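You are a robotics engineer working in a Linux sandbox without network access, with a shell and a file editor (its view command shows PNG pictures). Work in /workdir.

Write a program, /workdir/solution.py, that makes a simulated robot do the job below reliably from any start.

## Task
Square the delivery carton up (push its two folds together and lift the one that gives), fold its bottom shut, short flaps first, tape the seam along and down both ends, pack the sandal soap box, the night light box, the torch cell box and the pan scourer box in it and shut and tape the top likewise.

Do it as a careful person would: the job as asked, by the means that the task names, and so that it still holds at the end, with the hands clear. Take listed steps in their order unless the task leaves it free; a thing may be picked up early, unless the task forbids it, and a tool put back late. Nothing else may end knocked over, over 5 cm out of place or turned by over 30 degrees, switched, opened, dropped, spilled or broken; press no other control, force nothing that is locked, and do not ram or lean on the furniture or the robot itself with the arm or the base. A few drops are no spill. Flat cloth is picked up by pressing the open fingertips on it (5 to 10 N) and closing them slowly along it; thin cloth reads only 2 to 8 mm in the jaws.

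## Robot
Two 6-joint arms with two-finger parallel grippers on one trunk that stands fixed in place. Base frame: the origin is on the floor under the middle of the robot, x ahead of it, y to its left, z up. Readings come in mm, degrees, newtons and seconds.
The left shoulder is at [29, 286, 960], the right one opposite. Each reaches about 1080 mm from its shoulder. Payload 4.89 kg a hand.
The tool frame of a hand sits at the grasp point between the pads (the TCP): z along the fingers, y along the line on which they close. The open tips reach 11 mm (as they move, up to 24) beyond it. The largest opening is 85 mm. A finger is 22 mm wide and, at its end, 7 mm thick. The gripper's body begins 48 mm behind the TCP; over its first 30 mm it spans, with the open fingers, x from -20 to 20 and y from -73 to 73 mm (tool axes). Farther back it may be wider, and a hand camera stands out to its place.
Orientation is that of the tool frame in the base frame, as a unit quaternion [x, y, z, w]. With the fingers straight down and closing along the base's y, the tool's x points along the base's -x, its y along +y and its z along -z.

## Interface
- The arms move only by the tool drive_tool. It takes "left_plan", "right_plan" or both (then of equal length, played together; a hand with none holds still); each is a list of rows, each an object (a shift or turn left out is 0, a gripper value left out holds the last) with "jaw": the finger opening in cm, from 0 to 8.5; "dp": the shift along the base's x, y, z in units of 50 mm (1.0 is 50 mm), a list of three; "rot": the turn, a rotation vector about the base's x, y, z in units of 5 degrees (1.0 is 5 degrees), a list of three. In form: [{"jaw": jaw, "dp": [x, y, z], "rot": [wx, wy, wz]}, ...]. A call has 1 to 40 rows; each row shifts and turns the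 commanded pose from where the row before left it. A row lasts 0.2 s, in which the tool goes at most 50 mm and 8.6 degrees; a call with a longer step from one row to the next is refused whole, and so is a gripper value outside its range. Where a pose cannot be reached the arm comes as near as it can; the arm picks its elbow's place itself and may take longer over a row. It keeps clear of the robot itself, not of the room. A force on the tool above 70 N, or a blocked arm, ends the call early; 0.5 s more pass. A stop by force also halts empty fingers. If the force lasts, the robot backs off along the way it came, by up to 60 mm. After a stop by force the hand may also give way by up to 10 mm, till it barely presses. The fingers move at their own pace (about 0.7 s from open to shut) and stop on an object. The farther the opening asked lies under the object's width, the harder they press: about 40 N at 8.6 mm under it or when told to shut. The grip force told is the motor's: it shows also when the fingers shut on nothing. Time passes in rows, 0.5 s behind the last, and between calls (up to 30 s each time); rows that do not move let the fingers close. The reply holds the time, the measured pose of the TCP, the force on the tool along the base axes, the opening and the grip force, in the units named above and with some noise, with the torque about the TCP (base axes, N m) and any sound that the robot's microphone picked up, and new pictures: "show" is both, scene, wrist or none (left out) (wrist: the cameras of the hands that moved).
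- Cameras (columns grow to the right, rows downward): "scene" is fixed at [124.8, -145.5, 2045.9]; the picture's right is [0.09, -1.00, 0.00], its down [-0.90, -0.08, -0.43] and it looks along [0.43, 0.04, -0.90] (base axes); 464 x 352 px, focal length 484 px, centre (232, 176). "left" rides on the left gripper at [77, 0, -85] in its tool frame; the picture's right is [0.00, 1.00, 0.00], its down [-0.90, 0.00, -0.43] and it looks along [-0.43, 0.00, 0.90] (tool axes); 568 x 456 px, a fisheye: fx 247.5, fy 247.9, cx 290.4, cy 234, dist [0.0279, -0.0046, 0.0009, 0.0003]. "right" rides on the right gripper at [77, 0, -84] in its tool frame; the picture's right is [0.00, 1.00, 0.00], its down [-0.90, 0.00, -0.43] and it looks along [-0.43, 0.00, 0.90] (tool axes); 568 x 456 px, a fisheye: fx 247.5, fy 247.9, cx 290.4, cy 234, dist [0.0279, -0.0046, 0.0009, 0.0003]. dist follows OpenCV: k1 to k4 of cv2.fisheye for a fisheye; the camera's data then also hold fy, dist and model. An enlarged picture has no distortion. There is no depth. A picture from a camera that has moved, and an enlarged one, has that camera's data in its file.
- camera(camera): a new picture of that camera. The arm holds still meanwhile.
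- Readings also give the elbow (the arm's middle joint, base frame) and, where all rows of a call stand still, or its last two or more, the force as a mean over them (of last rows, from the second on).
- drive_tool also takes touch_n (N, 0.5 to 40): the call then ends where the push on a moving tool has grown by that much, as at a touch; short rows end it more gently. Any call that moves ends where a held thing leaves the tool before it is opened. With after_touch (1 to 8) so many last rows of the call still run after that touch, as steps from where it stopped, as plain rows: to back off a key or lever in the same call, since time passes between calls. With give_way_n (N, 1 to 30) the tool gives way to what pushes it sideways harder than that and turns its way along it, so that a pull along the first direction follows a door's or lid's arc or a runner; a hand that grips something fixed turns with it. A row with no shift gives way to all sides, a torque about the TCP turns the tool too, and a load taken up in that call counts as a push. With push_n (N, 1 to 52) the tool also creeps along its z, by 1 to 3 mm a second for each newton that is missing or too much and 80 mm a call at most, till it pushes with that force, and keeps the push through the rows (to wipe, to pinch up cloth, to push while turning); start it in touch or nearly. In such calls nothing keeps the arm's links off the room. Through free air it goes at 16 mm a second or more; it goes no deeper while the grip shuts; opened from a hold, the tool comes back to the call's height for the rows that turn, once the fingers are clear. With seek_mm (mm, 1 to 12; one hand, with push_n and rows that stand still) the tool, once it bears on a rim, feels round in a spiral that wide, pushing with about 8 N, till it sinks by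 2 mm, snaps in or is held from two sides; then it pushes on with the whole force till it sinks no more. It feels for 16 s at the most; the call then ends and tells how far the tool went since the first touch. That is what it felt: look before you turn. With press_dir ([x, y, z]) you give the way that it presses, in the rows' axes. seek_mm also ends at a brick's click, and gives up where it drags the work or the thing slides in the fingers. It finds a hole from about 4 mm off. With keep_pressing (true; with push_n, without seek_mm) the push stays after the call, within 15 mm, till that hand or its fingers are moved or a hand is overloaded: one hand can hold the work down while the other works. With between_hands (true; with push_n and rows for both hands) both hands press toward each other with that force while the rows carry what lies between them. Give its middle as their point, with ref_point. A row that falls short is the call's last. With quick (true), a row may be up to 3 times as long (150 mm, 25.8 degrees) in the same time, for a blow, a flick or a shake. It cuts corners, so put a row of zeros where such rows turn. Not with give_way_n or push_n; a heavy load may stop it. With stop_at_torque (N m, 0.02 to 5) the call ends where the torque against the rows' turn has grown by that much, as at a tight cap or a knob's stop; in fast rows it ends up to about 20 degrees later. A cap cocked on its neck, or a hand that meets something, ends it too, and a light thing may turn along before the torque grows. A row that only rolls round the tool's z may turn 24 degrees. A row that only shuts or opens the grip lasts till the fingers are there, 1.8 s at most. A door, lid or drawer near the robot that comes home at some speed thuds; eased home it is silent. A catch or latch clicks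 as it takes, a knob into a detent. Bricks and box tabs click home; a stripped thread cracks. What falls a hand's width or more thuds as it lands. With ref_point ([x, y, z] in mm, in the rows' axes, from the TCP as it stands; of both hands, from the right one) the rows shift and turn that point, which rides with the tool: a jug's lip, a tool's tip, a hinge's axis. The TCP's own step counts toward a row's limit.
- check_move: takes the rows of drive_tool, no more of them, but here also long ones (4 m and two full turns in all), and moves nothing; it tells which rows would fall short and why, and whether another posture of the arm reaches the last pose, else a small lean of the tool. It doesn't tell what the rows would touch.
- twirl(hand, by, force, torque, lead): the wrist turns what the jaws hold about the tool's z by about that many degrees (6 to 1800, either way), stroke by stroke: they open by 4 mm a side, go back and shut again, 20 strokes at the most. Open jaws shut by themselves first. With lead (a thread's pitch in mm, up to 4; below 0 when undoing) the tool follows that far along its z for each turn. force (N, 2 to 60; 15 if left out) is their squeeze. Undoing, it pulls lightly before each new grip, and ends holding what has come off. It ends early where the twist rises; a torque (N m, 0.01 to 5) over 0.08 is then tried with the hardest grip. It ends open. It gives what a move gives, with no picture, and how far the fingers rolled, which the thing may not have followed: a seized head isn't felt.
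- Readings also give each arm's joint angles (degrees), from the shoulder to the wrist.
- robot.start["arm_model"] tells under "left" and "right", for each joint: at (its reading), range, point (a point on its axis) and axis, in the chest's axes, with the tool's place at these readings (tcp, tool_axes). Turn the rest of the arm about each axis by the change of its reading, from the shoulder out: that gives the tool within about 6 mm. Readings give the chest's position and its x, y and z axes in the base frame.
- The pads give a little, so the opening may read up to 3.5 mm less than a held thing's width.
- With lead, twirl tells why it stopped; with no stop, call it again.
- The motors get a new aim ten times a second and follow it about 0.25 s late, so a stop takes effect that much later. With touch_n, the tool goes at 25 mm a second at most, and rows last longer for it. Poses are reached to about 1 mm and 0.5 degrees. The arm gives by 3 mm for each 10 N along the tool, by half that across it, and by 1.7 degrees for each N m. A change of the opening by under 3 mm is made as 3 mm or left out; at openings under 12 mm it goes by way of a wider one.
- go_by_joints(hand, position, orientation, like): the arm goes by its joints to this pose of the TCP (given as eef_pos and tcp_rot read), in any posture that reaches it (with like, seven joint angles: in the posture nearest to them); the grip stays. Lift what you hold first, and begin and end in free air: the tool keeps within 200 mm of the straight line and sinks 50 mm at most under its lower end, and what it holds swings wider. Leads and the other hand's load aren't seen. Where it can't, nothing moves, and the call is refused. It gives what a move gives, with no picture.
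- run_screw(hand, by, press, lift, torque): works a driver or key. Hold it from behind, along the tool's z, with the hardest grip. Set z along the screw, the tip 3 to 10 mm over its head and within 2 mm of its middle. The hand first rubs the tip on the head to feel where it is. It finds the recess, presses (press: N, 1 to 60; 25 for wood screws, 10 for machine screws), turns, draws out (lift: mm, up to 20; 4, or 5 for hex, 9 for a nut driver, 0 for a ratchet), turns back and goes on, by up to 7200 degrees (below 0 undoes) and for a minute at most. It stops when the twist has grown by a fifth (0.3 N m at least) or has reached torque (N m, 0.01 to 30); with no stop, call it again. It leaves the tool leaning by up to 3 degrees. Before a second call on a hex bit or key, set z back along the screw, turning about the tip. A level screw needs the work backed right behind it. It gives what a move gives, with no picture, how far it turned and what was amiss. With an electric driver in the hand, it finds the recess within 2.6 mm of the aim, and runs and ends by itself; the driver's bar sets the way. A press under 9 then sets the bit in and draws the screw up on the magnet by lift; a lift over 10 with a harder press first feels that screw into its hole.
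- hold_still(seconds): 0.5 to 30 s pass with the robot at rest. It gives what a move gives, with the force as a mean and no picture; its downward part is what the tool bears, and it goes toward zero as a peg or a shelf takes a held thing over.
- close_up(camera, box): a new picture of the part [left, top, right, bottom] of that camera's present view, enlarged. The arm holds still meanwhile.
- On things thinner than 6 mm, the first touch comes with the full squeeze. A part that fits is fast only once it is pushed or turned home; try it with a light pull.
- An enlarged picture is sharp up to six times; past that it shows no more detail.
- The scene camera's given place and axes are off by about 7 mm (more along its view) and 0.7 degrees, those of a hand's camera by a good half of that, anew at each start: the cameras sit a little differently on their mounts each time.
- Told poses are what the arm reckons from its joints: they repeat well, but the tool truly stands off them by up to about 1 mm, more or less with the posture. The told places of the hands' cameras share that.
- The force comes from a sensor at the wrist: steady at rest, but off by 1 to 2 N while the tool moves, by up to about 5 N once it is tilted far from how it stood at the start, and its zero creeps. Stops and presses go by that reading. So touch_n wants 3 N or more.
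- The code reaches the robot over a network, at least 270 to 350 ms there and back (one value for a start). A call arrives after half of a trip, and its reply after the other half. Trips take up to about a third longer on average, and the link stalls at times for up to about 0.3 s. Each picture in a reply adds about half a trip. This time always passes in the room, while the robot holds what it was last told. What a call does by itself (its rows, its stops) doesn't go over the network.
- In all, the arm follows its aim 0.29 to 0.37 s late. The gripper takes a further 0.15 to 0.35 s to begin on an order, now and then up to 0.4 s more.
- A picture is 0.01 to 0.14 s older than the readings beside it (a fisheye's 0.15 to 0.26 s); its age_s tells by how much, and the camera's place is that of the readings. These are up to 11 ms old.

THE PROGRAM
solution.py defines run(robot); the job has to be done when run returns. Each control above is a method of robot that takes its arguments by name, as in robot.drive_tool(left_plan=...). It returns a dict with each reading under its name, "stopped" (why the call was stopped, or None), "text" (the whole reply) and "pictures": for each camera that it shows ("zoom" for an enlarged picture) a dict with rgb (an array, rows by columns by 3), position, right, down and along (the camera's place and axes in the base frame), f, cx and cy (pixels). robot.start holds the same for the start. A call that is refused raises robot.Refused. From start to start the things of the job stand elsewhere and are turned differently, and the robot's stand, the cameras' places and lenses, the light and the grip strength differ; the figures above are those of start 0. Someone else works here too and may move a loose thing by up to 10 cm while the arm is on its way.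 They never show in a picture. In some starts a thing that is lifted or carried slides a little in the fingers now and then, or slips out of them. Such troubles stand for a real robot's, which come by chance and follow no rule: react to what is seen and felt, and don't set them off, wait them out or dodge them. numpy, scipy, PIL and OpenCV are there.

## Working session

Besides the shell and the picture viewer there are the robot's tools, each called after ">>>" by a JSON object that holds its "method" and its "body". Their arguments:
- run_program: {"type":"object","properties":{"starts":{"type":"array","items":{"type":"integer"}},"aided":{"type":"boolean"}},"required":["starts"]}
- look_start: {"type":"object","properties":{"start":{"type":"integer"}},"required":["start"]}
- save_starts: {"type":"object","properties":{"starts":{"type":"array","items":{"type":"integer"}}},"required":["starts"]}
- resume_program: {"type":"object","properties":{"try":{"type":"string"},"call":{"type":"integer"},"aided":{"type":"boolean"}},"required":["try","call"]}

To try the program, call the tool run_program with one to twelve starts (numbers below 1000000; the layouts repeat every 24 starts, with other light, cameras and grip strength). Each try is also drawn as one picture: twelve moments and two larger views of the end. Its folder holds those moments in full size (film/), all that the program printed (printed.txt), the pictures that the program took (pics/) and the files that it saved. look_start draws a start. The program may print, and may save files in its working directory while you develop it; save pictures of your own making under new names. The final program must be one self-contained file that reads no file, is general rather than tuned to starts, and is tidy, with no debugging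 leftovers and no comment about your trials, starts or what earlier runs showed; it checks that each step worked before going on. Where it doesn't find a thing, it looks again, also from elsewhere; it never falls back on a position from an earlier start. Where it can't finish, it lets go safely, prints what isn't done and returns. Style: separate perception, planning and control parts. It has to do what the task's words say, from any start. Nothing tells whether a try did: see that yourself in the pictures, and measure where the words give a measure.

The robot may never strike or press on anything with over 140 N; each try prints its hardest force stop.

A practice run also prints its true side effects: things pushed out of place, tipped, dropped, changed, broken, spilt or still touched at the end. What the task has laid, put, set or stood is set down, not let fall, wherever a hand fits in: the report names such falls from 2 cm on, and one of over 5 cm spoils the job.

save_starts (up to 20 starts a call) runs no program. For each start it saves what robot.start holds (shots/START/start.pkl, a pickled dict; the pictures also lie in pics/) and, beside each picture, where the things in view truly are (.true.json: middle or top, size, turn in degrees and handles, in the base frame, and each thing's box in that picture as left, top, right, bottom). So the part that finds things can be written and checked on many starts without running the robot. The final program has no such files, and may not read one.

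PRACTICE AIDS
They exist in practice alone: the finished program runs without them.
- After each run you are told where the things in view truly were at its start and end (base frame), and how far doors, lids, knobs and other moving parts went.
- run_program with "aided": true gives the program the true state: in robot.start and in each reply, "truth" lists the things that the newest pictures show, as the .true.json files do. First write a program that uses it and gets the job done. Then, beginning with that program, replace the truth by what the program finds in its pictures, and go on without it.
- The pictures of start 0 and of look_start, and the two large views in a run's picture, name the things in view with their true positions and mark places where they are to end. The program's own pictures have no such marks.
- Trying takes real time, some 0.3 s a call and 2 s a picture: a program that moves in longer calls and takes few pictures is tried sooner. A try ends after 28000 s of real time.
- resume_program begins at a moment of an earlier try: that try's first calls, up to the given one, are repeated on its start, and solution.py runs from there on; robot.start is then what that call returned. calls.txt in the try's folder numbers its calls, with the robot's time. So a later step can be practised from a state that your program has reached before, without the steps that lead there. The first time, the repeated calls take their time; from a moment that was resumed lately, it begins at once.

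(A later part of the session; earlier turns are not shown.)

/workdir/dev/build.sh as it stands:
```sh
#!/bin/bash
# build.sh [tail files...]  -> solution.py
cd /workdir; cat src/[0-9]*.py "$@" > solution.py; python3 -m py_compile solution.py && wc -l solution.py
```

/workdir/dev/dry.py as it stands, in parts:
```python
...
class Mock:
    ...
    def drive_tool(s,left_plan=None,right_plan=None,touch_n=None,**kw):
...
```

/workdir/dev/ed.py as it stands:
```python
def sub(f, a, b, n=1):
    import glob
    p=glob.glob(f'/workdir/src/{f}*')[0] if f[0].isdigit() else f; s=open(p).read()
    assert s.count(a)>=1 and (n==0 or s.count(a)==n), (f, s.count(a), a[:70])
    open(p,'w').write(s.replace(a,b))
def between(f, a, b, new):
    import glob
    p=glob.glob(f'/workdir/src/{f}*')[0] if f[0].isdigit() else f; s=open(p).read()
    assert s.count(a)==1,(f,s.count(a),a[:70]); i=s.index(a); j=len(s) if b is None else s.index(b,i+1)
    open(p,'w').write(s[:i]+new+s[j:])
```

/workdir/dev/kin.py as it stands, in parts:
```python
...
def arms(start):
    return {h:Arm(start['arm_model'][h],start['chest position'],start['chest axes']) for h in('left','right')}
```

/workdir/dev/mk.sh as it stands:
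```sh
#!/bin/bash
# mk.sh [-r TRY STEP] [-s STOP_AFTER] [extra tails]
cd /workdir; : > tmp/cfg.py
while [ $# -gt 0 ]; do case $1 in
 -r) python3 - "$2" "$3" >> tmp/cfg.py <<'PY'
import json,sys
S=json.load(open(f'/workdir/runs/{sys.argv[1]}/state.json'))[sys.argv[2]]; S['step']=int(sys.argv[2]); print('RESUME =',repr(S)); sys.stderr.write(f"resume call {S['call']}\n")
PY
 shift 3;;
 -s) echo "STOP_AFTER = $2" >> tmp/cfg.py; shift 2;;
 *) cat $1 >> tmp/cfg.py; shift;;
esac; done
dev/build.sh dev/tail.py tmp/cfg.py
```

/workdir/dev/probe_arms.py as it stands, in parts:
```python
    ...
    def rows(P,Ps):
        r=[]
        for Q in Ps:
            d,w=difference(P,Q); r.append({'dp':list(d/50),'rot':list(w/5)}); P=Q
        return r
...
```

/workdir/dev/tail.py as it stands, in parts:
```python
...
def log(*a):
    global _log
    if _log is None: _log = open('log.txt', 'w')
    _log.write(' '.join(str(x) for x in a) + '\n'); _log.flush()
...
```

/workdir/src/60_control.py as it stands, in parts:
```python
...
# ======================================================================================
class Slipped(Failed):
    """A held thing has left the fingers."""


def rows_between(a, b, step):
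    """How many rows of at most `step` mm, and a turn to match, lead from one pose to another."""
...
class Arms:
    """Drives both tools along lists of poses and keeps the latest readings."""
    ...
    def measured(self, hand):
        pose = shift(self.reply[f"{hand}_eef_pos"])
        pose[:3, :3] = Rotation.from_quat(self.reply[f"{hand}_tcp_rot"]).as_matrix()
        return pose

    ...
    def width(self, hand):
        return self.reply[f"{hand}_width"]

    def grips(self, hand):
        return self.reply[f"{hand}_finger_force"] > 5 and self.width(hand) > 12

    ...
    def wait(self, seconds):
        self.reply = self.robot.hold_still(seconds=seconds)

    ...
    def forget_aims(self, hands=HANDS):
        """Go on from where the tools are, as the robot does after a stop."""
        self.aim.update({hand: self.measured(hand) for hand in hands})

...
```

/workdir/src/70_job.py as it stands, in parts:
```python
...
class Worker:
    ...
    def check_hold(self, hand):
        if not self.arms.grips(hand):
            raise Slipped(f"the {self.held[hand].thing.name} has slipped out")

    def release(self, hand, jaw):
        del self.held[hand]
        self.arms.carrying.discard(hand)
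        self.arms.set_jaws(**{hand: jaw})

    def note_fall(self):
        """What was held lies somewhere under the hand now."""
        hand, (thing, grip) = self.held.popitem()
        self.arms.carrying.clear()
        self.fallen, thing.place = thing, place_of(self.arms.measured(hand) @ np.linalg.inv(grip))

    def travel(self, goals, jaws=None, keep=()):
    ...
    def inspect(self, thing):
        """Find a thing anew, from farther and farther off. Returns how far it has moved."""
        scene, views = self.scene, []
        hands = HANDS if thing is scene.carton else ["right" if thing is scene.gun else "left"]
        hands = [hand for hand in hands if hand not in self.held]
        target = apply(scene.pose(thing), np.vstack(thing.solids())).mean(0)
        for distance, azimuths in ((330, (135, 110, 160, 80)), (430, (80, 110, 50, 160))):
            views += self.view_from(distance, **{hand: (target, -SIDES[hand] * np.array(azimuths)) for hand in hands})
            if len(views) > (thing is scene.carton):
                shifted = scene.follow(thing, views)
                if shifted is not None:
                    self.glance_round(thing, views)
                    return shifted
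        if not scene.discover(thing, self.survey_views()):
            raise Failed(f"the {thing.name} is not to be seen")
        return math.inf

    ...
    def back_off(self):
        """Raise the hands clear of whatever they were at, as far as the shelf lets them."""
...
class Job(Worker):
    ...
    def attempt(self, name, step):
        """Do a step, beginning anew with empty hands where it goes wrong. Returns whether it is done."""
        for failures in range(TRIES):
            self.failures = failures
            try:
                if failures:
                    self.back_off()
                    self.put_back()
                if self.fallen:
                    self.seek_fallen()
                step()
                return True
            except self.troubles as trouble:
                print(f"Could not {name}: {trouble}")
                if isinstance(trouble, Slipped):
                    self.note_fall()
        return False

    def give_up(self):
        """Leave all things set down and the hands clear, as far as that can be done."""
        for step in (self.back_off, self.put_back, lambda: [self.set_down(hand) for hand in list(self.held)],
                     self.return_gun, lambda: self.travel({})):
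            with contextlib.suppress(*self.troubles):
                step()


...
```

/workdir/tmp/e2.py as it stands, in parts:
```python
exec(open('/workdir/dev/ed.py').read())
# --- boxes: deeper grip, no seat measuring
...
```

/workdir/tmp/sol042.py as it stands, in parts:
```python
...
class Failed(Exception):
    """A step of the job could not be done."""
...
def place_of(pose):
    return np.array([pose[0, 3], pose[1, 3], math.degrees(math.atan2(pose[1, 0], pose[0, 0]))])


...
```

View /workdir/runs/045_start43/film.png

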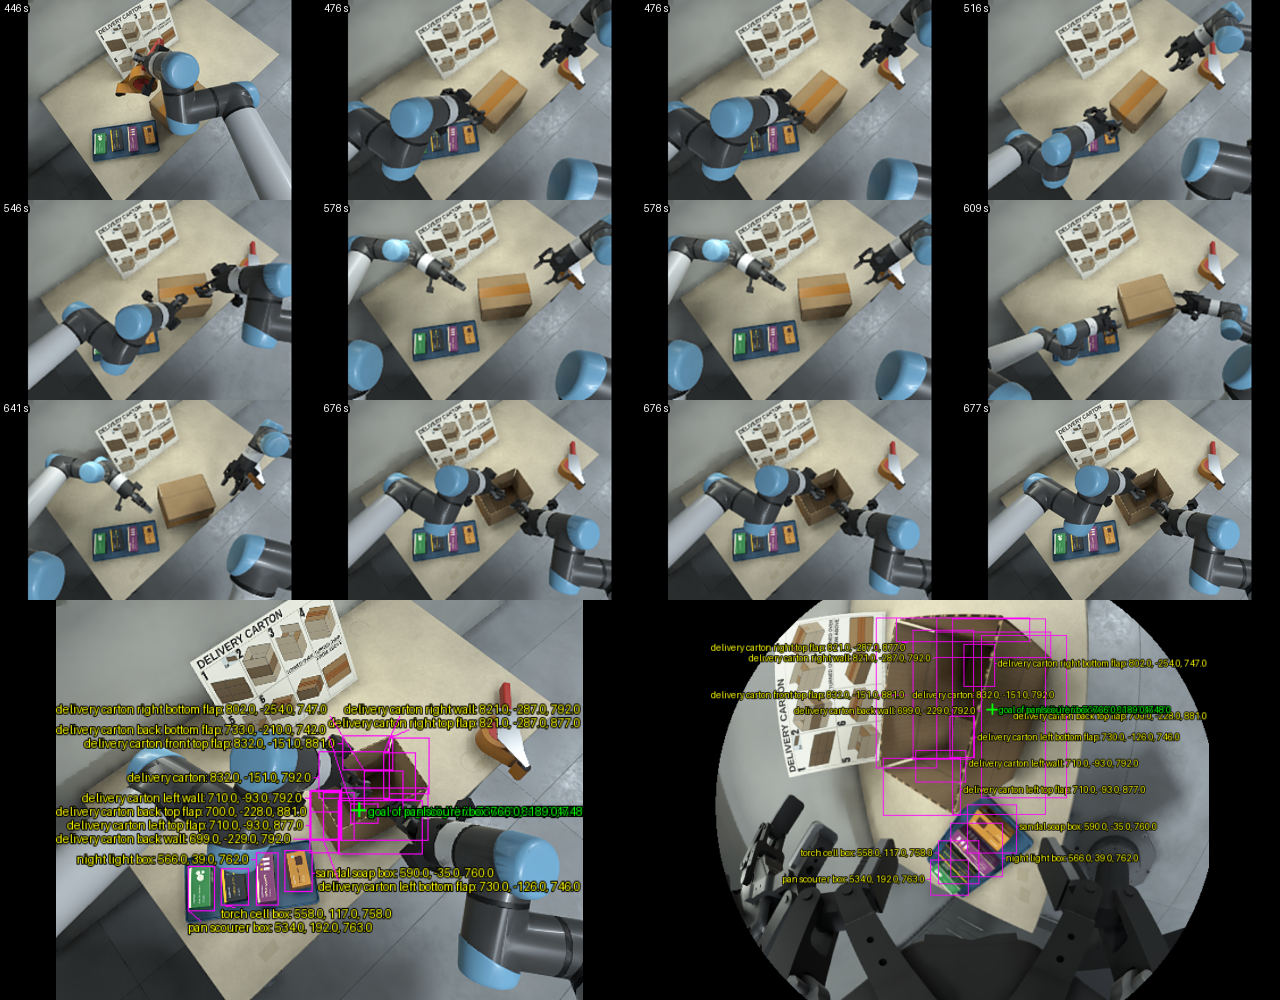

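```bash
cd /workdir && python3 - <<'E'
exec(open('/workdir/dev/ed.py').read())
sub('70','''        """What was held lies somewhere under the hand now."""
        hand, (thing, grip) = self.held.popitem()
        self.arms.carrying.clear()
        self.fallen, thing.place = thing, place_of(self.arms.measured(hand) @ np.linalg.inv(grip))
''','''        """What has left the fingers lies somewhere under the hand now."""
        self.arms.wait(1)
        for hand, (thing, grip) in list(self.held.items()):
            if not self.arms.grips(hand):
                self.forget_hold(hand)
                self.fallen, thing.place = thing, place_of(self.arms.measured(hand) @ np.linalg.inv(grip))
''')
sub('70','''    def release(self, hand, jaw):
        del self.held[hand]
        self.arms.carrying.discard(hand)
''','''    def forget_hold(self, hand):
        del self.held[hand]
        self.arms.carrying.discard(hand)

    def release(self, hand, jaw):
        self.forget_hold(hand)
''')
sub('70','''                if failures:
                    self.back_off()''','''                if failures:
                    self.note_fall()
                    self.back_off()''')
sub('70','''                if isinstance(trouble, Slipped):
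                    self.note_fall()
''','')
sub('70','''        for step in (self.back_off, self.put_back, lambda''','''        for step in (self.note_fall, self.back_off, self.put_back, lambda''')
sub('70','raise Slipped(','raise Failed(')
sub('60','raise Slipped(','raise Failed(')
sub('60','''class Slipped(Failed):
    """A held thing has left the fingers."""


''','')
E
cat > dev/drops.py <<'E'
# fault injection: open the jaws once with the gun, once with a box
DROP = {}
_drv = Arms._drive
def _drive(self, rows, touch):
    if not DROP:
        rnd = np.random.default_rng(int(abs(sum(self.robot.start['pictures']['scene']['position'])) * 1000))
        DROP.update(rnd=rnd, gun=int(rnd.integers(0, GUN_N)), box=int(rnd.integers(0, 9)))
    names = [f.name for f in traceback.extract_stack()]
    hand = next(iter(self.carrying), None)
    kind = 'box' if 'pack' in names else 'gun' if 'tape_seam' in names else None
    if hand in rows and kind and not touch and 'roll' not in names and 'set_jaws' not in names and 'fetch_gun' not in names:
        DROP[kind] -= 1
        if DROP[kind] == -1:
            r = int(DROP['rnd'].integers(1, len(rows[hand]) + 1)); jaw = self.jaw[hand]
            _drv(self, {h: p[:r] for h, p in rows.items()}, None)
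            log('    INJECTED DROP', kind, names[-6:], r, len(rows[hand]))
            for j in (self.width(hand) + 12, self.width(hand) + 12, jaw):
                self.reply = self.robot.drive_tool(**{f'{hand}_plan': [{'jaw': j / 10}] * 2})
            self.forget_aims()
            return f'stopped in row {r} ({hand} hand): the held thing left the tool'
    return _drv(self, rows, touch)
Arms._drive = _drive
GUN_N = 9
E
grep -n Slipped src/*; dev/mk.sh; cat dev/dryall.sh; grep -n "lay_tape\|put_gun\|pick_gun\|travel" runs/042_start31/log.txt | sed -n '18,50p' | cut -c1-110
```

```text
2421 solution.py
#!/bin/bash
cd /workdir; export OMP_NUM_THREADS=1
L="${@:-$(seq 0 23)}"; echo $L | tr ' ' '\n' | xargs -P2 -I{} python3 dev/dry.py {} -q 2>&1 | sort -n
159:  84 t288 lay_tape:2032 r4 L[ 409.5 -114.7  934.2] F[ 1.5 -0.4 11.6] w88/2 
160:  85 t290 lay_tape:2032 r4 L[ 409.5 -114.9  931. ] F[ 2.2  0.5 12.5] w88/3 
161:  86 t292 lay_tape:2032 r4 L[ 409.6 -114.7  929.8] F[ 1.6  0.8 16.1] w88/3 
162:  87 t294 lay_tape:2032 r3 L[ 409.6 -114.6  929.7] F[-0.7  1.2 20.3] w88/3 
163:  88 t296 lay_tape:2033 r9 R[ 601.6 -281.  1064.7] F[-0.9 -0.6 -3.3] w22/21 
178:  96 t319 lay_tape:2038 r10 L[ 407.3 -112.5  961.1] F[-0.4  0.4 -0.8] w85/0 stopped in row 4 (left hand): 
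179:  97 t321 lay_tape:2038 r7 L[ 369.9  -81.8 1042.2] F[-0.4  0.  -0.7] w85/0 
180:  98 t327 travel:1622 r22 L[ 429.4  329.9 1179.9] F[-0.3 -0.4 -0.2] w85/0 R[ 507.  -200.3 1125.9] F[ 0.3 -
187:  102 t349 travel:1622 r26 L[ 554.2 -164.  1014.1] F[-0.4  0.4 -0.1] w20/0 R[ 296.8  -22.9 1070.4] F[-1.  
188:  103 t352 lay_tape:2046 r10 L[ 554.9 -164.4  945.7] F[-1.1  0.6 -0.4] w20/0 
189:  104 t354 lay_tape:2047 r4 L[ 554.8 -164.2  944.4] F[-1.1  1.   6.8] w20/0 
190:  105 t356 lay_tape:2047 r4 L[ 555.  -164.2  944.1] F[-2.   1.4 16.6] w21/1 
191:  106 t358 lay_tape:2047 r3 L[ 555.7 -164.   943.5] F[-0.9 -0.7 20.8] w22/4 
192:  107 t361 lay_tape:2047 r3 L[ 555.6 -164.3  943.5] F[-0.2 -0.5 21.1] w21/0 
193:  108 t362 lay_tape:2047 r3 L[ 555.8 -164.3  943.4] F[-3.   1.8 24.5] w21/2 
204:  114 t381 lay_tape:2054 r7 R[ 284.3  -12.  1042.4] F[-1.   0.  -3.9] w22/21 
205:  115 t385 lay_tape:2055 r12 R[ 289.   -16.3 1161.6] F[-1.1 -0.2 -4. ] w22/21 
206:  116 t386 lay_tape:2056 r7 L[ 555.1 -164.1  976.9] F[-0.5  0.2 -0.3] w18/0 stopped in row 4 (left hand): 
207:  117 t388 lay_tape:2056 r4 L[ 554.1 -164.2 1024.8] F[-1.   0.3 -1. ] w18/0 
208:  118 t398 travel:1622 r40 L[ 429.9  329.5 1180.7] F[-0.6 -0.4 -0.6] w18/0 R[ 463.  -612.4  939.4] F[-0.4 
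209:  119 t401 travel:1622 r10 L[ 429.9  329.5 1180.7] F[-0.4 -0.4 -0.7] w18/0 R[ 447.9 -598.2  880.3] F[-0.2 
213:  121 t404 put_gun:1964 r8 R[ 448.1 -598.6  793.5] F[-1.  -0.2 -3.7] w22/21 
214:  122 t407 put_gun:1965 r12 R[ 448.3 -598.9  771.5] F[-0.9 -0.2 -3.4] w22/21 stopped in row 12 (right hand
216:  124 t412 put_gun:1968 r7 R[ 426.  -608.4  861.3] F[-0.2  0.1  0. ] w50/0 
217:  125 t416 travel:1622 r14 L[ 341.5  -56.9 1129.5] F[ 0.7  0.8 -1. ] w85/0 R[ 562.9 -344.6 1107.5] F[ 0.3 
223:  128 t425 travel:1622 r19 L[331.9 -45.1 981.4] F[-0.4  0.6 -1.4] w70/0 R[ 611.  -284.6  977.1] F[ 1.4 -0.
236:  139 t459 travel:1622 r29 L[ 322.3 -108.9 1019. ] F[ 0.1  0.9 -0.7] w85/0 R[ 421.6 -209.4 1063.7] F[-0.1 
245:  142 t471 travel:1622 r40 L[350.3   7.1 949.6] F[-1.1  0.  -0.8] w70/0 R[ 496.1 -298.3  961.4] F[0.8 0.4 
246:  143 t474 travel:1622 r9 L[387.7   8.7 931. ] F[-0.5 -0.7 -1.5] w70/0 R[ 509.4 -337.5  928.9] F[1.6 0.4 0
265:  155 t507 travel:1622 r10 L[ 414.3 -134.3 1073.3] F[-0.1  0.8 -1.4] w85/0 R[ 424.4 -343.9 1029.2] F[ 0.2 
272:  158 t515 travel:1622 r26 L[ 399.6 -201.1 1018. ] F[-0.2  0.7 -0.4] w0/16 R[ 537.7 -178.4 1017.4] F[ 1.4 
281:  165 t536 travel:1622 r14 L[ 413.3 -135.3 1071.8] F[ 0.   0.8 -0.9] w85/0 R[ 442.8 -262.2 1072.2] F[0.1 0
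288:  168 t542 travel:1622 r14 L[470.4 149.  853.7] F[-0.3  0.   0.1] w70/0 R[ 429.1 -559.7 1180. ] F[-0.2  1.
```

```bash
cd /workdir && dev/dryall.sh 1 19 && dev/mk.sh dev/drops.py && cp solution.py tmp/sol046.py
```

```text
1 ok t809 calls204 pics76 cpu15 squa[514,-164,-90] stan[514,-189,-40] lay [539,-214,-70] set [539,-214,-50] {} pack the :lift=2 pack the :lift=5
19 ok t894 calls231 pics88 cpu125 squa[786,-171,-64] stan[736,-221,-80] tape~[711,-221,-40] lay ~[736,-246,-80] lay [711,-246,-70] set [761,-196,-60] tape~[736,-221,-40] {} pack the :lift=1 pack the :lift=5
2444 solution.py
```

>>> {"method": "run_program", "body": {"starts": [24,26,27,32,33,35,36,37,40,43,44,46], "aided": true}}

```text
start 24: the program ran to its end; ended at 1194 s after 375 calls; force stops 0; side effects: none; picture: runs/046_start24/film.png
truly, at the start (base frame, mm): delivery carton middle [710.0, -222.0, 742.0], turned -40.0 degrees; sandal soap box middle [697.0, 136.0, 760.0], turned 84.0 degrees; delivery carton inside top [681.0, -256.0, 818.0], turned -40.0 degrees; night light box middle [619.0, 140.0, 762.0], turned 79.0 degrees; torch cell box middle [543.0, 160.0, 758.0], turned 83.0 degrees; pan scourer box middle [465.0, 165.0, 763.0], turned 78.0 degrees; delivery carton front bottom flap middle [653.0, -289.0, 742.0], turned to 0.0 degrees (shut 90.0, open 0.0); delivery carton left bottom flap middle [628.0, -264.0, 748.0], turned to 0.0 degrees (shut 90.0, open 0.0); picking tray middle [581.0, 150.0, 747.0], turned 81.0 degrees; delivery carton back bottom flap middle [767.0, -386.0, 751.0], turned to 0.0 degrees (shut 90.0, open 0.0); delivery carton left wall middle [683.0, -199.0, 748.0], turned to 2.0 degrees (shut 90.0, open 0.0); delivery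 carton back wall middle [824.0, -319.0, 751.0], turned to 178.0 degrees (shut 90.0, open 0.0); delivery carton left top flap middle [738.0, -134.0, 748.0], turned to 0.0 degrees (shut 90.0, open 0.0); delivery carton front top flap middle [768.0, -154.0, 742.0], turned to 0.0 degrees (shut 90.0, open 0.0); delivery carton back top flap middle [882.0, -251.0, 751.0], turned to 0.0 degrees (shut 90.0, open 0.0); red tape gun middle [963.0, -531.0, 769.0], turned 54.0 degrees
truly, at the end (base frame, mm): delivery carton middle [643.0, -53.0, 792.0], turned -40.0 degrees
truly, parts that move: delivery carton front bottom flap turns from 90 (shut) to 0 (open) degrees: 0 at the start, 0 to 90.4 on the way, 90 at the end; delivery carton left bottom flap turns from 90 (shut) to 0 (open) degrees: 0 at the start, 0 to 152.1 on the way, 89.7 at the end; delivery carton back bottom flap turns from 90 (shut) to 0 (open) degrees: 0 at the start, 0 to 90.5 on the way, 90 at the end; delivery carton left wall turns from 90 (shut) to 0 (open) degrees: 2 at the start, 2 to 135 on the way, 90.6 at the end; delivery carton back wall turns from 90 (shut) to 0 (open) degrees: 178 at the start, 45 to 178 on the way, 89.4 at the end; delivery carton left top flap turns from 90 (shut) to 0 (open) degrees: 0 at the start, 0 to 151.2 on the way, 91.6 at the end; delivery carton front top flap turns from 90 (shut) to 0 (open) degrees: 0 at the start, -43.1 to 90.4 on the way, 90.4 at the end; delivery carton back top flap turns from 90 (shut) to 0 (open) degrees: 0 at the start, -38.3 to 90.4 on the way, 90.3 at the end
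Could not tape the bottom: what the right hand held has slipped out
Could not pack the sandal soap box: what the left hand held has slipped out
The carton is packed and taped.

start 26: the program ran to its end; ended at 802 s after 258 calls; force stops 0; side effects: none; picture: runs/046_start26/film.png
truly, at the start (base frame, mm): delivery carton middle [484.0, 43.0, 742.0], turned -80.0 degrees; sandal soap box middle [308.0, 364.0, 760.0], turned -92.0 degrees; delivery carton inside top [440.0, 35.0, 818.0], turned -80.0 degrees; night light box middle [386.0, 365.0, 762.0], turned -97.0 degrees; torch cell box middle [463.0, 350.0, 758.0], turned -93.0 degrees; pan scourer box middle [541.0, 351.0, 763.0], turned -98.0 degrees; delivery carton left top flap middle [562.0, 92.0, 748.0], turned to 0.0 degrees (shut 90.0, open 0.0); delivery carton front top flap middle [571.0, 58.0, 742.0], turned to 0.0 degrees (shut 90.0, open 0.0); delivery carton left wall middle [478.0, 77.0, 748.0], turned to 2.0 degrees (shut 90.0, open 0.0); delivery carton back top flap middle [597.0, -90.0, 751.0], turned to 0.0 degrees (shut 90.0, open 0.0); delivery carton back wall middle [509.0, -105.0, 751.0], turned to 178.0 degrees (shut 90.0, open 0.0); delivery carton left bottom flap middle [394.0, 63.0, 748.0], turned to 0.0 degrees (shut 90.0, open 0.0); delivery carton front bottom flap middle [396.0, 27.0, 742.0], turned to 0.0 degrees (shut 90.0, open 0.0); delivery carton right wall middle [515.0, -140.0, 744.0], turned to 2.0 degrees (shut 90.0, open 0.0); picking tray middle [425.0, 358.0, 747.0], turned -95.0 degrees; carton leaflet middle [826.0, 93.0, 873.0], turned -69.0 degrees
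truly, at the end (base frame, mm): delivery carton middle [515.0, 53.0, 792.0], turned -29.0 degrees; sandal soap box middle [305.0, 367.0, 760.0], turned 88.0 degrees; delivery carton inside top [478.0, -14.0, 748.0], turned -29.0 degrees; night light box middle [499.0, -26.0, 764.0], turned -119.0 degrees; torch cell box middle [550.0, -55.0, 761.0], turned -120.0 degrees; pan scourer box middle [541.0, 351.0, 763.0], turned -98.0 degrees; delivery carton front top flap middle [521.0, 64.0, 879.0], turned to -18.9 degrees (shut 90.0, open 0.0); delivery carton left top flap middle [379.0, 40.0, 877.0], turned to -0.0 degrees (shut 90.0, open 0.0); picking tray middle [425.0, 357.0, 747.0], turned -95.0 degrees
truly, parts that move: delivery carton left top flap turns from 90 (shut) to 0 (open) degrees: 0 at the start, 0 to 0 on the way, -0 at the end; delivery carton front top flap turns from 90 (shut) to 0 (open) degrees: 0 at the start, -37.6 to 1 on the way, -18.9 at the end; delivery carton left wall turns from 90 (shut) to 0 (open) degrees: 2 at the start, 2 to 135 on the way, 91.1 at the end; delivery carton back top flap turns from 90 (shut) to 0 (open) degrees: 0 at the start, -43.7 to 4 on the way, -22.7 at the end; delivery carton back wall turns from 90 (shut) to 0 (open) degrees: 178 at the start, 45 to 178 on the way, 88.9 at the end; delivery carton left bottom flap turns from 90 (shut) to 0 (open) degrees: 0 at the start, 0 to 154.9 on the way, 91.1 at the end; delivery carton front bottom flap turns from 90 (shut) to 0 (open) degrees: 0 at the start, 0 to 90.4 on the way, 90.2 at the end; delivery carton right wall turns from 90 (shut) to 0 (open) degrees: 2 at the start, 2 to 135 on the way, 91.1 at the end
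Could not tape the bottom: what the right hand held has slipped out
Could not pack the torch cell box: what the left hand held has slipped out
Could not pack the sandal soap box: right hand out of reach, approached as far as the arm can: row 8 (row 8: the arm would meet the other arm; short by 11.0 mm 
Could not pack the sandal soap box: right hand out of reach, approached as far as the arm can: row 1 (row 1: the arm would meet the other arm; short by 10.0 mm 
Could not pack the sandal soap box: right hand out of reach, approached as far as the arm can: row 1 (row 1: the arm would meet the other arm; short by 10.0 mm 
Could not pack the sandal soap box: right hand out of reach, approached as far as the arm can: row 1 (row 1: the arm would meet the other arm; short by 10.0 mm 
Not done: pack the sandal soap box; pack the pan scourer box; fold the top shut; tape the top; put the tape gun back; clear the hands

start 27: the program ran to its end; ended at 570 s after 185 calls; force stops 0; side effects: none; picture: runs/046_start27/film.png
truly, at the start (base frame, mm): delivery carton middle [401.0, -95.0, 742.0], turned -107.0 degrees; sandal soap box middle [380.0, 127.0, 760.0], turned -5.0 degrees; delivery carton inside top [358.0, -82.0, 818.0], turned -107.0 degrees; night light box middle [383.0, 205.0, 762.0], turned -10.0 degrees; torch cell box middle [403.0, 281.0, 758.0], turned -6.0 degrees; pan scourer box middle [406.0, 360.0, 763.0], turned -11.0 degrees; delivery carton front top flap middle [486.0, -121.0, 742.0], turned to 0.0 degrees (shut 90.0, open 0.0); delivery carton back top flap middle [442.0, -264.0, 751.0], turned to 0.0 degrees (shut 90.0, open 0.0); delivery carton left top flap middle [492.0, -86.0, 748.0], turned to 0.0 degrees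 (shut 90.0, open 0.0); carton leaflet middle [737.0, -134.0, 873.0], turned -105.0 degrees; delivery carton back wall middle [357.0, -238.0, 751.0], turned to 178.0 degrees (shut 90.0, open 0.0); delivery carton left wall middle [411.0, -61.0, 748.0], turned to 2.0 degrees (shut 90.0, open 0.0); delivery carton left bottom flap middle [330.0, -36.0, 748.0], turned to 0.0 degrees (shut 90.0, open 0.0); delivery carton front bottom flap middle [316.0, -69.0, 742.0], turned to 0.0 degrees (shut 90.0, open 0.0); delivery carton back bottom flap middle [272.0, -212.0, 751.0], turned to 0.0 degrees (shut 90.0, open 0.0); picking tray middle [393.0, 243.0, 747.0], turned -8.0 degrees
truly, at the end (base frame, mm): delivery carton middle [404.0, -190.0, 866.0], turned -25.0 degrees; sandal soap box middle [380.0, 127.0, 760.0], turned -5.0 degrees; delivery carton inside top [436.0, -120.0, 911.0], turned -25.0 degrees; night light box middle [383.0, 205.0, 762.0], turned -10.0 degrees; torch cell box middle [403.0, 281.0, 758.0], turned -6.0 degrees; pan scourer box middle [406.0, 360.0, 763.0], turned -11.0 degrees; picking tray middle [393.0, 243.0, 747.0], turned -8.0 degrees
truly, parts that move: delivery carton front top flap turns from 90 (shut) to 0 (open) degrees: 0 at the start, 0 to 1.3 on the way, 0.4 at the end; delivery carton back top flap turns from 90 (shut) to 0 (open) degrees: 0 at the start, 0 to 3.8 on the way, 1.5 at the end; delivery carton left top flap turns from 90 (shut) to 0 (open) degrees: 0 at the start, 0 to 0.4 on the way, 0.4 at the end; delivery carton back wall turns from 90 (shut) to 0 (open) degrees: 178 at the start, 45 to 178 on the way, 90.3 at the end; delivery carton left wall turns from 90 (shut) to 0 (open) degrees: 2 at the start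, 2 to 135 on the way, 89.7 at the end; delivery carton left bottom flap turns from 90 (shut) to 0 (open) degrees: 0 at the start, 0 to 152.6 on the way, 93.6 at the end; delivery carton front bottom flap turns from 90 (shut) to 0 (open) degrees: 0 at the start, 0 to 90.5 on the way, 90.4 at the end; delivery carton back bottom flap turns from 90 (shut) to 0 (open) degrees: 0 at the start, 0 to 90.6 on the way, 90.6 at the end
Could not tape the bottom: what the right hand held has slipped out
Could not tape the bottom: right hand out of reach, approached as far as the arm can: row 9 (row 9: the arm would meet the robot's body; short by 3.0 mm and 1.0
Could not tape the bottom: right hand out of reach, approached as far as the arm can: row 1 (row 1: the arm would meet the robot's body; short by 45.0 mm and 3.
Could not tape the bottom: right hand out of reach, approached as far as the arm can: row 1 (row 1: the arm would meet the robot's body; short by 46.0 mm and 3.
Not done: tape the bottom; lay the carton on its side; set the carton on its bottom; open the top; pack the torch cell box; pack the night light box; pack the sandal soap

start 32: the program ran to its end; ended at 694 s after 230 calls; force stops 0; side effects: none; picture: runs/046_start32/film.png
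truly, at the start (base frame, mm): delivery carton middle [613.0, -119.0, 742.0], turned -73.0 degrees; sandal soap box middle [665.0, 165.0, 760.0], turned 107.0 degrees; delivery carton inside top [570.0, -132.0, 818.0], turned -73.0 degrees; night light box middle [591.0, 139.0, 762.0], turned 102.0 degrees; torch cell box middle [513.0, 128.0, 758.0], turned 106.0 degrees; pan scourer box middle [440.0, 101.0, 763.0], turned 101.0 degrees; picking tray middle [552.0, 133.0, 747.0], turned 104.0 degrees; delivery carton left bottom flap middle [521.0, -111.0, 748.0], turned to 0.0 degrees (shut 90.0, open 0.0); delivery carton front bottom flap middle [528.0, -146.0, 742.0], turned to 0.0 degrees (shut 90.0, open 0.0); delivery carton back bottom flap middle [573.0, -289.0, 751.0], turned to 0.0 degrees (shut 90.0, open 0.0); delivery carton left wall middle [602.0, -86.0, 748.0], turned to 2.0 degrees (shut 90.0, open 0.0); delivery carton back wall middle [658.0, -262.0, 751.0], turned to 178.0 degrees (shut 90.0, open 0.0); delivery carton left top flap middle [684.0, -60.0, 748.0], turned to 0.0 degrees (shut 90.0, open 0.0); delivery carton front top flap middle [698.0, -92.0, 742.0], turned to 0.0 degrees (shut 90.0, open 0.0); delivery carton back top flap middle [743.0, -235.0, 751.0], turned to 0.0 degrees (shut 90.0, open 0.0)
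truly, at the end (base frame, mm): delivery carton middle [520.0, -191.0, 866.0], turned -40.0 degrees; sandal soap box middle [665.0, 165.0, 760.0], turned 107.0 degrees; delivery carton inside top [569.0, -132.0, 911.0], turned -40.0 degrees; night light box middle [591.0, 139.0, 762.0], turned 102.0 degrees; torch cell box middle [513.0, 128.0, 758.0], turned 106.0 degrees; pan scourer box middle [440.0, 101.0, 763.0], turned 101.0 degrees
truly, parts that move: delivery carton left bottom flap turns from 90 (shut) to 0 (open) degrees: 0 at the start, 0 to 160.8 on the way, 97.6 at the end; delivery carton front bottom flap turns from 90 (shut) to 0 (open) degrees: 0 at the start, 0 to 90.3 on the way, 53.3 at the end; delivery carton back bottom flap turns from 90 (shut) to 0 (open) degrees: 0 at the start, 0 to 90.3 on the way, 53.3 at the end; delivery carton left wall turns from 90 (shut) to 0 (open) degrees: 2 at the start, 2 to 135 on the way, 90.8 at the end; delivery carton back wall turns from 90 (shut) to 0 (open) degrees: 178 at the start, 45 to 178 on the way, 89.2 at the end; delivery carton left top flap turns from 90 (shut) to 0 (open) degrees: 0 at the start, 0 to 0 on the way, -0 at the end; delivery carton front top flap turns from 90 (shut) to 0 (open) degrees: 0 at the start, 0 to 0.5 on the way, 0.5 at the end; delivery carton back top flap turns from 90 (shut) to 0 (open) degrees: 0 at the start, 0 to 0.9 on the way, 0.9 at the end
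Could not tape the bottom: what the right hand held has slipped out
Could not tape the bottom: the tape gun has fallen out of sight
Could not tape the bottom: the tape gun has fallen out of sight
Could not tape the bottom: the tape gun has fallen out of sight
Not done: tape the bottom; lay the carton on its side; set the carton on its bottom; open the top; pack the torch cell box; pack the night light box; pack the sandal soap

start 33: the program ran to its end; ended at 560 s after 178 calls; force stops 0; side effects: none; picture: runs/046_start33/film.png
truly, at the start (base frame, mm): delivery carton middle [764.0, -180.0, 742.0], turned -53.0 degrees; sandal soap box middle [497.0, 77.0, 760.0], turned -72.0 degrees; delivery carton inside top [729.0, -207.0, 818.0], turned -53.0 degrees; night light box middle [571.0, 105.0, 762.0], turned -77.0 degrees; torch cell box middle [648.0, 118.0, 758.0], turned -73.0 degrees; pan scourer box middle [721.0, 146.0, 763.0], turned -78.0 degrees; picking tray middle [609.0, 111.0, 747.0], turned -75.0 degrees; delivery carton left bottom flap middle [675.0, -203.0, 748.0], turned to 0.0 degrees (shut 90.0, open 0.0); delivery carton front bottom flap middle [693.0, -234.0, 742.0], turned to 0.0 degrees (shut 90.0, open 0.0); delivery carton back bottom flap middle [783.0, -354.0, 751.0], turned to 0.0 degrees (shut 90.0, open 0.0); delivery carton left wall middle [743.0, -152.0, 748.0], turned to 2.0 degrees (shut 90.0, open 0.0); delivery carton back wall middle [854.0, -300.0, 751.0], turned to 178.0 degrees (shut 90.0, open 0.0)
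truly, at the end (base frame, mm): delivery carton middle [591.0, -128.0, 866.0], turned -80.0 degrees; sandal soap box middle [497.0, 77.0, 760.0], turned -72.0 degrees; delivery carton inside top [666.0, -115.0, 911.0], turned -80.0 degrees; night light box middle [571.0, 105.0, 762.0], turned -77.0 degrees; torch cell box middle [648.0, 118.0, 758.0], turned -73.0 degrees; pan scourer box middle [721.0, 146.0, 763.0], turned -78.0 degrees
truly, parts that move: delivery carton left bottom flap turns from 90 (shut) to 0 (open) degrees: 0 at the start, 0 to 148.1 on the way, 89.7 at the end; delivery carton front bottom flap turns from 90 (shut) to 0 (open) degrees: 0 at the start, 0 to 90.3 on the way, 53.2 at the end; delivery carton back bottom flap turns from 90 (shut) to 0 (open) degrees: 0 at the start, 0 to 90.3 on the way, 53.2 at the end; delivery carton left wall turns from 90 (shut) to 0 (open) degrees: 2 at the start, 2 to 135 on the way, 90.4 at the end; delivery carton back wall turns from 90 (shut) to 0 (open) degrees: 178 at the start, 45 to 178 on the way, 89.6 at the end; delivery carton left top flap turns from 90 (shut) to 0 (open) degrees: 0 at the start, 0 to 0 on the way, -0 at the end; delivery carton front top flap turns from 90 (shut) to 0 (open) degrees: 0 at the start, 0 to 1.8 on the way, 1.2 at the end; delivery carton back top flap turns from 90 (shut) to 0 (open) degrees: 0 at the start, -1.1 to 1.2 on the way, 1.1 at the end
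Could not tape the bottom: what the right hand held has slipped out
Could not tape the bottom: the tape gun has fallen out of sight
Could not tape the bottom: the tape gun has fallen out of sight
Could not tape the bottom: the tape gun has fallen out of sight
Not done: tape the bottom; lay the carton on its side; set the carton on its bottom; open the top; pack the torch cell box; pack the night light box; pack the sandal soap

start 35: the program ran to its end; ended at 882 s after 229 calls; force stops 0; side effects: none; picture: runs/046_start35/film.png
truly, at the start (base frame, mm): sandal soap box middle [858.0, 200.0, 760.0], turned 122.0 degrees; delivery carton inside top [734.0, -192.0, 818.0], turned -78.0 degrees; night light box middle [794.0, 154.0, 762.0], turned 117.0 degrees; torch cell box middle [722.0, 123.0, 758.0], turned 121.0 degrees; pan scourer box middle [658.0, 78.0, 763.0], turned 116.0 degrees; delivery carton left bottom flap middle [687.0, -166.0, 748.0], turned to 0.0 degrees (shut 90.0, open 0.0); delivery carton front bottom flap middle [690.0, -202.0, 742.0], turned to 0.0 degrees (shut 90.0, open 0.0); delivery carton back bottom flap middle [723.0, -348.0, 751.0], turned to 0.0 degrees (shut 90.0, open 0.0); picking tray middle [758.0, 139.0, 747.0], turned 119.0 degrees; delivery carton left wall middle [770.0, -148.0, 748.0], turned to 2.0 degrees (shut 90.0, open 0.0); delivery carton back wall middle [809.0, -329.0, 751.0], turned to 178.0 degrees (shut 90.0, open 0.0); delivery carton left top flap middle [852.0, -130.0, 748.0], turned to 0.0 degrees (shut 90.0, open 0.0)
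truly, at the end (base frame, mm): delivery carton middle [709.0, -274.0, 866.0], turned -37.0 degrees; sandal soap box middle [858.0, 200.0, 760.0], turned 122.0 degrees; delivery carton inside top [755.0, -213.0, 911.0], turned -37.0 degrees; night light box middle [794.0, 154.0, 762.0], turned 117.0 degrees; torch cell box middle [722.0, 123.0, 758.0], turned 121.0 degrees; pan scourer box middle [658.0, 78.0, 763.0], turned 116.0 degrees
truly, parts that move: delivery carton left bottom flap turns from 90 (shut) to 0 (open) degrees: 0 at the start, 0 to 152.3 on the way, 93.5 at the end; delivery carton front bottom flap turns from 90 (shut) to 0 (open) degrees: 0 at the start, 0 to 90.4 on the way, 90.3 at the end; delivery carton back bottom flap turns from 90 (shut) to 0 (open) degrees: 0 at the start, 0 to 90.5 on the way, 90.5 at the end; delivery carton left wall turns from 90 (shut) to 0 (open) degrees: 2 at the start, 2 to 135 on the way, 91.1 at the end; delivery carton back wall turns from 90 (shut) to 0 (open) degrees: 178 at the start, 45 to 178 on the way, 88.9 at the end; delivery carton left top flap turns from 90 (shut) to 0 (open) degrees: 0 at the start, 0 to 0 on the way, -0 at the end; delivery carton front top flap turns from 90 (shut) to 0 (open) degrees: 0 at the start, 0 to 1.2 on the way, 0.2 at the end; delivery carton back top flap turns from 90 (shut) to 0 (open) degrees: 0 at the start, 0 to 1.2 on the way, 1.1 at the end
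Could not tape the bottom: what the right hand held has slipped out
Could not lay the carton on its side: there is no place to work on the carton
Could not lay the carton on its side: there is no place to work on the carton
Could not lay the carton on its side: there is no place to work on the carton
Could not lay the carton on its side: there is no place to work on the carton
Not done: lay the carton on its side; set the carton on its bottom; open the top; pack the torch cell box; pack the night light box; pack the sandal soap box; pack the pa

start 36: the program ran to its end; ended at 1455 s after 437 calls; force stops 0; side effects: none; picture: runs/046_start36/film.png
truly, at the start (base frame, mm): delivery carton middle [794.0, -150.0, 742.0], turned -90.0 degrees; sandal soap box middle [948.0, 150.0, 760.0], turned 94.0 degrees; delivery carton inside top [749.0, -150.0, 818.0], turned -90.0 degrees; night light box middle [870.0, 141.0, 762.0], turned 89.0 degrees; torch cell box middle [792.0, 148.0, 758.0], turned 93.0 degrees; pan scourer box middle [714.0, 139.0, 763.0], turned 88.0 degrees; delivery carton back bottom flap middle [705.0, -300.0, 751.0], turned to 0.0 degrees (shut 90.0, open 0.0); delivery carton front bottom flap middle [705.0, -150.0, 742.0], turned to 0.0 degrees (shut 90.0, open 0.0); delivery carton left bottom flap middle [709.0, -115.0, 748.0], turned to 0.0 degrees (shut 90.0, open 0.0); picking tray middle [831.0, 145.0, 747.0], turned 91.0 degrees; delivery carton back wall middle [794.0, -300.0, 751.0], turned to 178.0 degrees (shut 90.0, open 0.0); delivery carton left wall middle [794.0, -115.0, 748.0], turned to 2.0 degrees (shut 90.0, open 0.0)
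truly, at the end (base frame, mm): delivery carton middle [794.0, -97.0, 792.0], turned -40.0 degrees
truly, parts that move: delivery carton back bottom flap turns from 90 (shut) to 0 (open) degrees: 0 at the start, 0 to 90.6 on the way, 90 at the end; delivery carton front bottom flap turns from 90 (shut) to 0 (open) degrees: 0 at the start, 0 to 90.4 on the way, 90 at the end; delivery carton left bottom flap turns from 90 (shut) to 0 (open) degrees: 0 at the start, 0 to 158.1 on the way, 89.7 at the end; delivery carton back wall turns from 90 (shut) to 0 (open) degrees: 178 at the start, 45 to 178 on the way, 89 at the end; delivery carton left wall turns from 90 (shut) to 0 (open) degrees: 2 at the start, 2 to 135 on the way, 91 at the end; delivery carton left top flap turns from 90 (shut) to 0 (open) degrees: 0 at the start, 0 to 151.8 on the way, 92 at the end; delivery carton front top flap turns from 90 (shut) to 0 (open) degrees: 0 at the start, -36 to 90.4 on the way, 90.3 at the end; delivery carton back top flap turns from 90 (shut) to 0 (open) degrees: 0 at the start, -44.2 to 90.3 on the way, 90.2 at the end
Could not tape the bottom: what the right hand held has slipped out
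Could not pack the sandal soap box: what the left hand held has slipped out
The carton is packed and taped.

start 37: the program ran to its end; ended at 518 s after 196 calls; force stops 0; side effects: none; picture: runs/046_start37/film.png
truly, at the start (base frame, mm): sandal soap box middle [502.0, 198.0, 760.0], turned 172.0 degrees; delivery carton inside top [368.0, -333.0, 818.0], turned 3.0 degrees; night light box middle [495.0, 120.0, 762.0], turned 167.0 degrees; torch cell box middle [472.0, 45.0, 758.0], turned 171.0 degrees; pan scourer box middle [465.0, -33.0, 763.0], turned 166.0 degrees; picking tray middle [483.0, 83.0, 747.0], turned 169.0 degrees; red tape gun middle [432.0, -586.0, 769.0], turned 17.0 degrees; delivery carton back bottom flap middle [520.0, -370.0, 751.0], turned to 0.0 degrees (shut 90.0, open 0.0); carton leaflet middle [745.0, -292.0, 873.0], turned -91.0 degrees; delivery carton back top flap middle [512.0, -192.0, 751.0], turned to 0.0 degrees (shut 90.0, open 0.0); delivery carton back wall middle [516.0, -281.0, 751.0], turned to 178.0 degrees (shut 90.0, open 0.0); delivery carton front bottom flap middle [371.0, -377.0, 742.0], turned to 0.0 degrees (shut 90.0, open 0.0); delivery carton left bottom flap middle [335.0, -375.0, 748.0], turned to 0.0 degrees (shut 90.0, open 0.0)
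truly, at the end (base frame, mm): sandal soap box middle [502.0, 198.0, 760.0], turned 172.0 degrees; night light box middle [495.0, 120.0, 762.0], turned 167.0 degrees; torch cell box middle [472.0, 45.0, 758.0], turned 171.0 degrees; pan scourer box middle [466.0, -30.0, 763.0], turned 164.0 degrees; red tape gun middle [432.0, -586.0, 769.0], turned 17.0 degrees; delivery carton back top flap middle [438.0, -242.0, 887.0], turned to -0.1 degrees (shut 90.0, open 0.0); delivery carton right top flap middle [426.0, -328.0, 813.0], turned to 0.0 degrees (shut 90.0, open 0.0); delivery carton back wall middle [349.0, -234.0, 886.0], turned to 110.0 degrees (shut 90.0, open 0.0); delivery carton right wall middle [341.0, -320.0, 814.0], turned to 70.0 degrees (shut 90.0, open 0.0)
truly, parts that move: delivery carton back bottom flap turns from 90 (shut) to 0 (open) degrees: 0 at the start, 0 to 11.1 on the way, 3 at the end; delivery carton back top flap turns from 90 (shut) to 0 (open) degrees: 0 at the start, -0.2 to 0 on the way, -0.1 at the end; delivery carton back wall turns from 90 (shut) to 0 (open) degrees: 178 at the start, 45 to 178 on the way, 110 at the end; delivery carton front bottom flap turns from 90 (shut) to 0 (open) degrees: 0 at the start, 0 to 4.8 on the way, 1.2 at the end; delivery carton left bottom flap turns from 90 (shut) to 0 (open) degrees: 0 at the start, -1.4 to 0 on the way, -1.3 at the end; delivery carton left wall turns from 90 (shut) to 0 (open) degrees: 2 at the start, 2 to 135 on the way, 70 at the end; delivery carton front top flap turns from 90 (shut) to 0 (open) degrees: 0 at the start, 0 to 0 on the way, 0 at the end; delivery carton left top flap turns from 90 (shut) to 0 (open) degrees: 0 at the start, 0 to 2.5 on the way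, 1.3 at the end
Could not fold the bottom shut: the carton does not keep still
Could not fold the bottom shut: there is no room to work on the carton
Could not fold the bottom shut: there is no room to work on the carton
Could not fold the bottom shut: there is no room to work on the carton
Not done: fold the bottom shut; tape the bottom; lay the carton on its side; set the carton on its bottom; open the top; pack the torch cell box; pack the night light box

start 40: the program ran to its end; ended at 679 s after 220 calls; force stops 0; side effects: none; picture: runs/046_start40/film.png
truly, at the start (base frame, mm): delivery carton middle [818.0, -163.0, 742.0], turned -59.0 degrees; sandal soap box middle [732.0, -6.0, 760.0], turned 42.0 degrees; delivery carton inside top [780.0, -185.0, 818.0], turned -59.0 degrees; night light box middle [677.0, 50.0, 762.0], turned 37.0 degrees; torch cell box middle [634.0, 115.0, 758.0], turned 41.0 degrees; pan scourer box middle [578.0, 171.0, 763.0], turned 36.0 degrees; picking tray middle [655.0, 83.0, 747.0], turned 39.0 degrees; delivery carton left bottom flap middle [727.0, -176.0, 748.0], turned to 0.0 degrees (shut 90.0, open 0.0); delivery carton front bottom flap middle [742.0, -208.0, 742.0], turned to 0.0 degrees (shut 90.0, open 0.0); delivery carton back bottom flap middle [818.0, -337.0, 751.0], turned to 0.0 degrees (shut 90.0, open 0.0); delivery carton left wall middle [800.0, -132.0, 748.0], turned to 2.0 degrees (shut 90.0, open 0.0); delivery carton back wall middle [895.0, -291.0, 751.0], turned to 178.0 degrees (shut 90.0, open 0.0)
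truly, at the end (base frame, mm): delivery carton middle [736.0, -256.0, 866.0], turned -99.0 degrees; sandal soap box middle [732.0, -6.0, 760.0], turned 42.0 degrees; delivery carton inside top [811.0, -268.0, 911.0], turned -99.0 degrees; night light box middle [677.0, 50.0, 762.0], turned 37.0 degrees; torch cell box middle [634.0, 115.0, 758.0], turned 41.0 degrees; pan scourer box middle [578.0, 171.0, 763.0], turned 36.0 degrees
truly, parts that move: delivery carton left bottom flap turns from 90 (shut) to 0 (open) degrees: 0 at the start, 0 to 164.5 on the way, 100 at the end; delivery carton front bottom flap turns from 90 (shut) to 0 (open) degrees: 0 at the start, 0 to 90.3 on the way, 53.1 at the end; delivery carton back bottom flap turns from 90 (shut) to 0 (open) degrees: 0 at the start, 0 to 90.3 on the way, 52.5 at the end; delivery carton left wall turns from 90 (shut) to 0 (open) degrees: 2 at the start, 2 to 135 on the way, 89.4 at the end; delivery carton back wall turns from 90 (shut) to 0 (open) degrees: 178 at the start, 45 to 178 on the way, 90.6 at the end; delivery carton back top flap turns from 90 (shut) to 0 (open) degrees: 0 at the start, -0.1 to 1.1 on the way, 0.9 at the end; delivery carton front top flap turns from 90 (shut) to 0 (open) degrees: 0 at the start, 0 to 1 on the way, 1 at the end; delivery carton left top flap turns from 90 (shut) to 0 (open) degrees: 0 at the start, 0 to 0 on the way, -0 at the end
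Could not tape the bottom: what the right hand held has slipped out
Could not tape the bottom: the tape gun has fallen out of sight
Could not tape the bottom: the tape gun has fallen out of sight
Could not tape the bottom: the tape gun has fallen out of sight
Not done: tape the bottom; lay the carton on its side; set the carton on its bottom; open the top; pack the torch cell box; pack the night light box; pack the sandal soap

start 43: the program ran to its end; ended at 1634 s after 479 calls; force stops 0; side effects: order cell was dropped, not set down; torch cell box was let fall 18 cm into its place; picture: runs/046_start43/film.png
truly, at the start (base frame, mm): delivery carton middle [785.0, -168.0, 742.0], turned -64.0 degrees; sandal soap box middle [590.0, -35.0, 760.0], turned 15.0 degrees; delivery carton inside top [745.0, -188.0, 818.0], turned -64.0 degrees; night light box middle [566.0, 39.0, 762.0], turned 10.0 degrees; torch cell box middle [558.0, 117.0, 758.0], turned 14.0 degrees; pan scourer box middle [534.0, 192.0, 763.0], turned 9.0 degrees; picking tray middle [562.0, 78.0, 747.0], turned 12.0 degrees; delivery carton back bottom flap middle [771.0, -342.0, 751.0], turned to 0.0 degrees (shut 90.0, open 0.0); delivery carton front bottom flap middle [705.0, -207.0, 742.0], turned to 0.0 degrees (shut 90.0, open 0.0); delivery carton left bottom flap middle [693.0, -174.0, 748.0], turned to 0.0 degrees (shut 90.0, open 0.0); delivery carton back wall middle [851.0, -303.0, 751.0], turned to 178.0 degrees (shut 90.0, open 0.0); delivery carton left wall middle [770.0, -137.0, 748.0], turned to 2.0 degrees (shut 90.0, open 0.0); delivery carton back top flap middle [931.0, -264.0, 751.0], turned to 0.0 degrees (shut 90.0, open 0.0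); delivery carton front top flap middle [865.0, -129.0, 742.0], turned to 0.0 degrees (shut 90.0, open 0.0); delivery carton left top flap middle [846.0, -99.0, 748.0], turned to 0.0 degrees (shut 90.0, open 0.0)
truly, at the end (base frame, mm): delivery carton middle [816.0, -156.0, 792.0], turned -57.0 degrees; night light box middle [768.0, -220.0, 793.0], turned 32.0 degrees; pan scourer box middle [735.0, -175.0, 804.0], turned 39.0 degrees
truly, parts that move: delivery carton back bottom flap turns from 90 (shut) to 0 (open) degrees: 0 at the start, 0 to 90.4 on the way, 90 at the end; delivery carton front bottom flap turns from 90 (shut) to 0 (open) degrees: 0 at the start, 0 to 90.4 on the way, 90 at the end; delivery carton left bottom flap turns from 90 (shut) to 0 (open) degrees: 0 at the start, 0 to 151.4 on the way, 89.7 at the end; delivery carton back wall turns from 90 (shut) to 0 (open) degrees: 178 at the start, 45 to 178 on the way, 90.2 at the end; delivery carton left wall turns from 90 (shut) to 0 (open) degrees: 2 at the start, 2 to 135 on the way, 89.8 at the end; delivery carton back top flap turns from 90 (shut) to 0 (open) degrees: 0 at the start, -45.6 to 6.2 on the way, -2 at the end; delivery carton front top flap turns from 90 (shut) to 0 (open) degrees: 0 at the start, -36.1 to 6.9 on the way, 0.1 at the end; delivery carton left top flap turns from 90 (shut) to 0 (open) degrees: 0 at the start, 0 to 115.9 on the way, 68.5 at the end
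Could not tape the bottom: what the right hand held has slipped out
Could not pack the torch cell box: what the right hand held has slipped out
Could not pack the torch cell box: the torch cell box is not where it was put
Could not pack the torch cell box: the torch cell box is not where it was put
Could not pack the night light box: the night light box does not go all the way down
Could not pack the sandal soap box: the sandal soap box does not go all the way down
Could not pack the pan scourer box: the pan scourer box does not go all the way down
Could not fold the top shut: the short flaps are in the long ones' way
Could not fold the top shut: the short flaps are in the long ones' way
Could not fold the top shut: the short flaps are in the long ones' way
Could not fold the top shut: the short flaps are in the long ones' way
Not done: fold the top shut; tape the top; put the tape gun back; clear the hands

start 44: the program ran to its end; ended at 1399 s after 434 calls; force stops 0; side effects: none; picture: runs/046_start44/film.png
truly, at the start (base frame, mm): delivery carton middle [462.0, -214.0, 742.0], turned -102.0 degrees; sandal soap box middle [607.0, 41.0, 760.0], turned 43.0 degrees; delivery carton inside top [418.0, -205.0, 818.0], turned -102.0 degrees; night light box middle [551.0, 96.0, 762.0], turned 38.0 degrees; torch cell box middle [507.0, 161.0, 758.0], turned 42.0 degrees; pan scourer box middle [451.0, 216.0, 763.0], turned 37.0 degrees; carton leaflet middle [767.0, -309.0, 873.0], turned -98.0 degrees; picking tray middle [529.0, 128.0, 747.0], turned 40.0 degrees; delivery carton back top flap middle [519.0, -378.0, 751.0], turned to 0.0 degrees (shut 90.0, open 0.0); delivery carton front top flap middle [549.0, -232.0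, 742.0], turned to 0.0 degrees (shut 90.0, open 0.0); delivery carton left top flap middle [552.0, -196.0, 748.0], turned to 0.0 degrees (shut 90.0, open 0.0); delivery carton back wall middle [432.0, -361.0, 751.0], turned to 178.0 degrees (shut 90.0, open 0.0); delivery carton left wall middle [469.0, -179.0, 748.0], turned to 2.0 degrees (shut 90.0, open 0.0); red tape gun middle [468.0, -656.0, 769.0], turned -4.0 degrees
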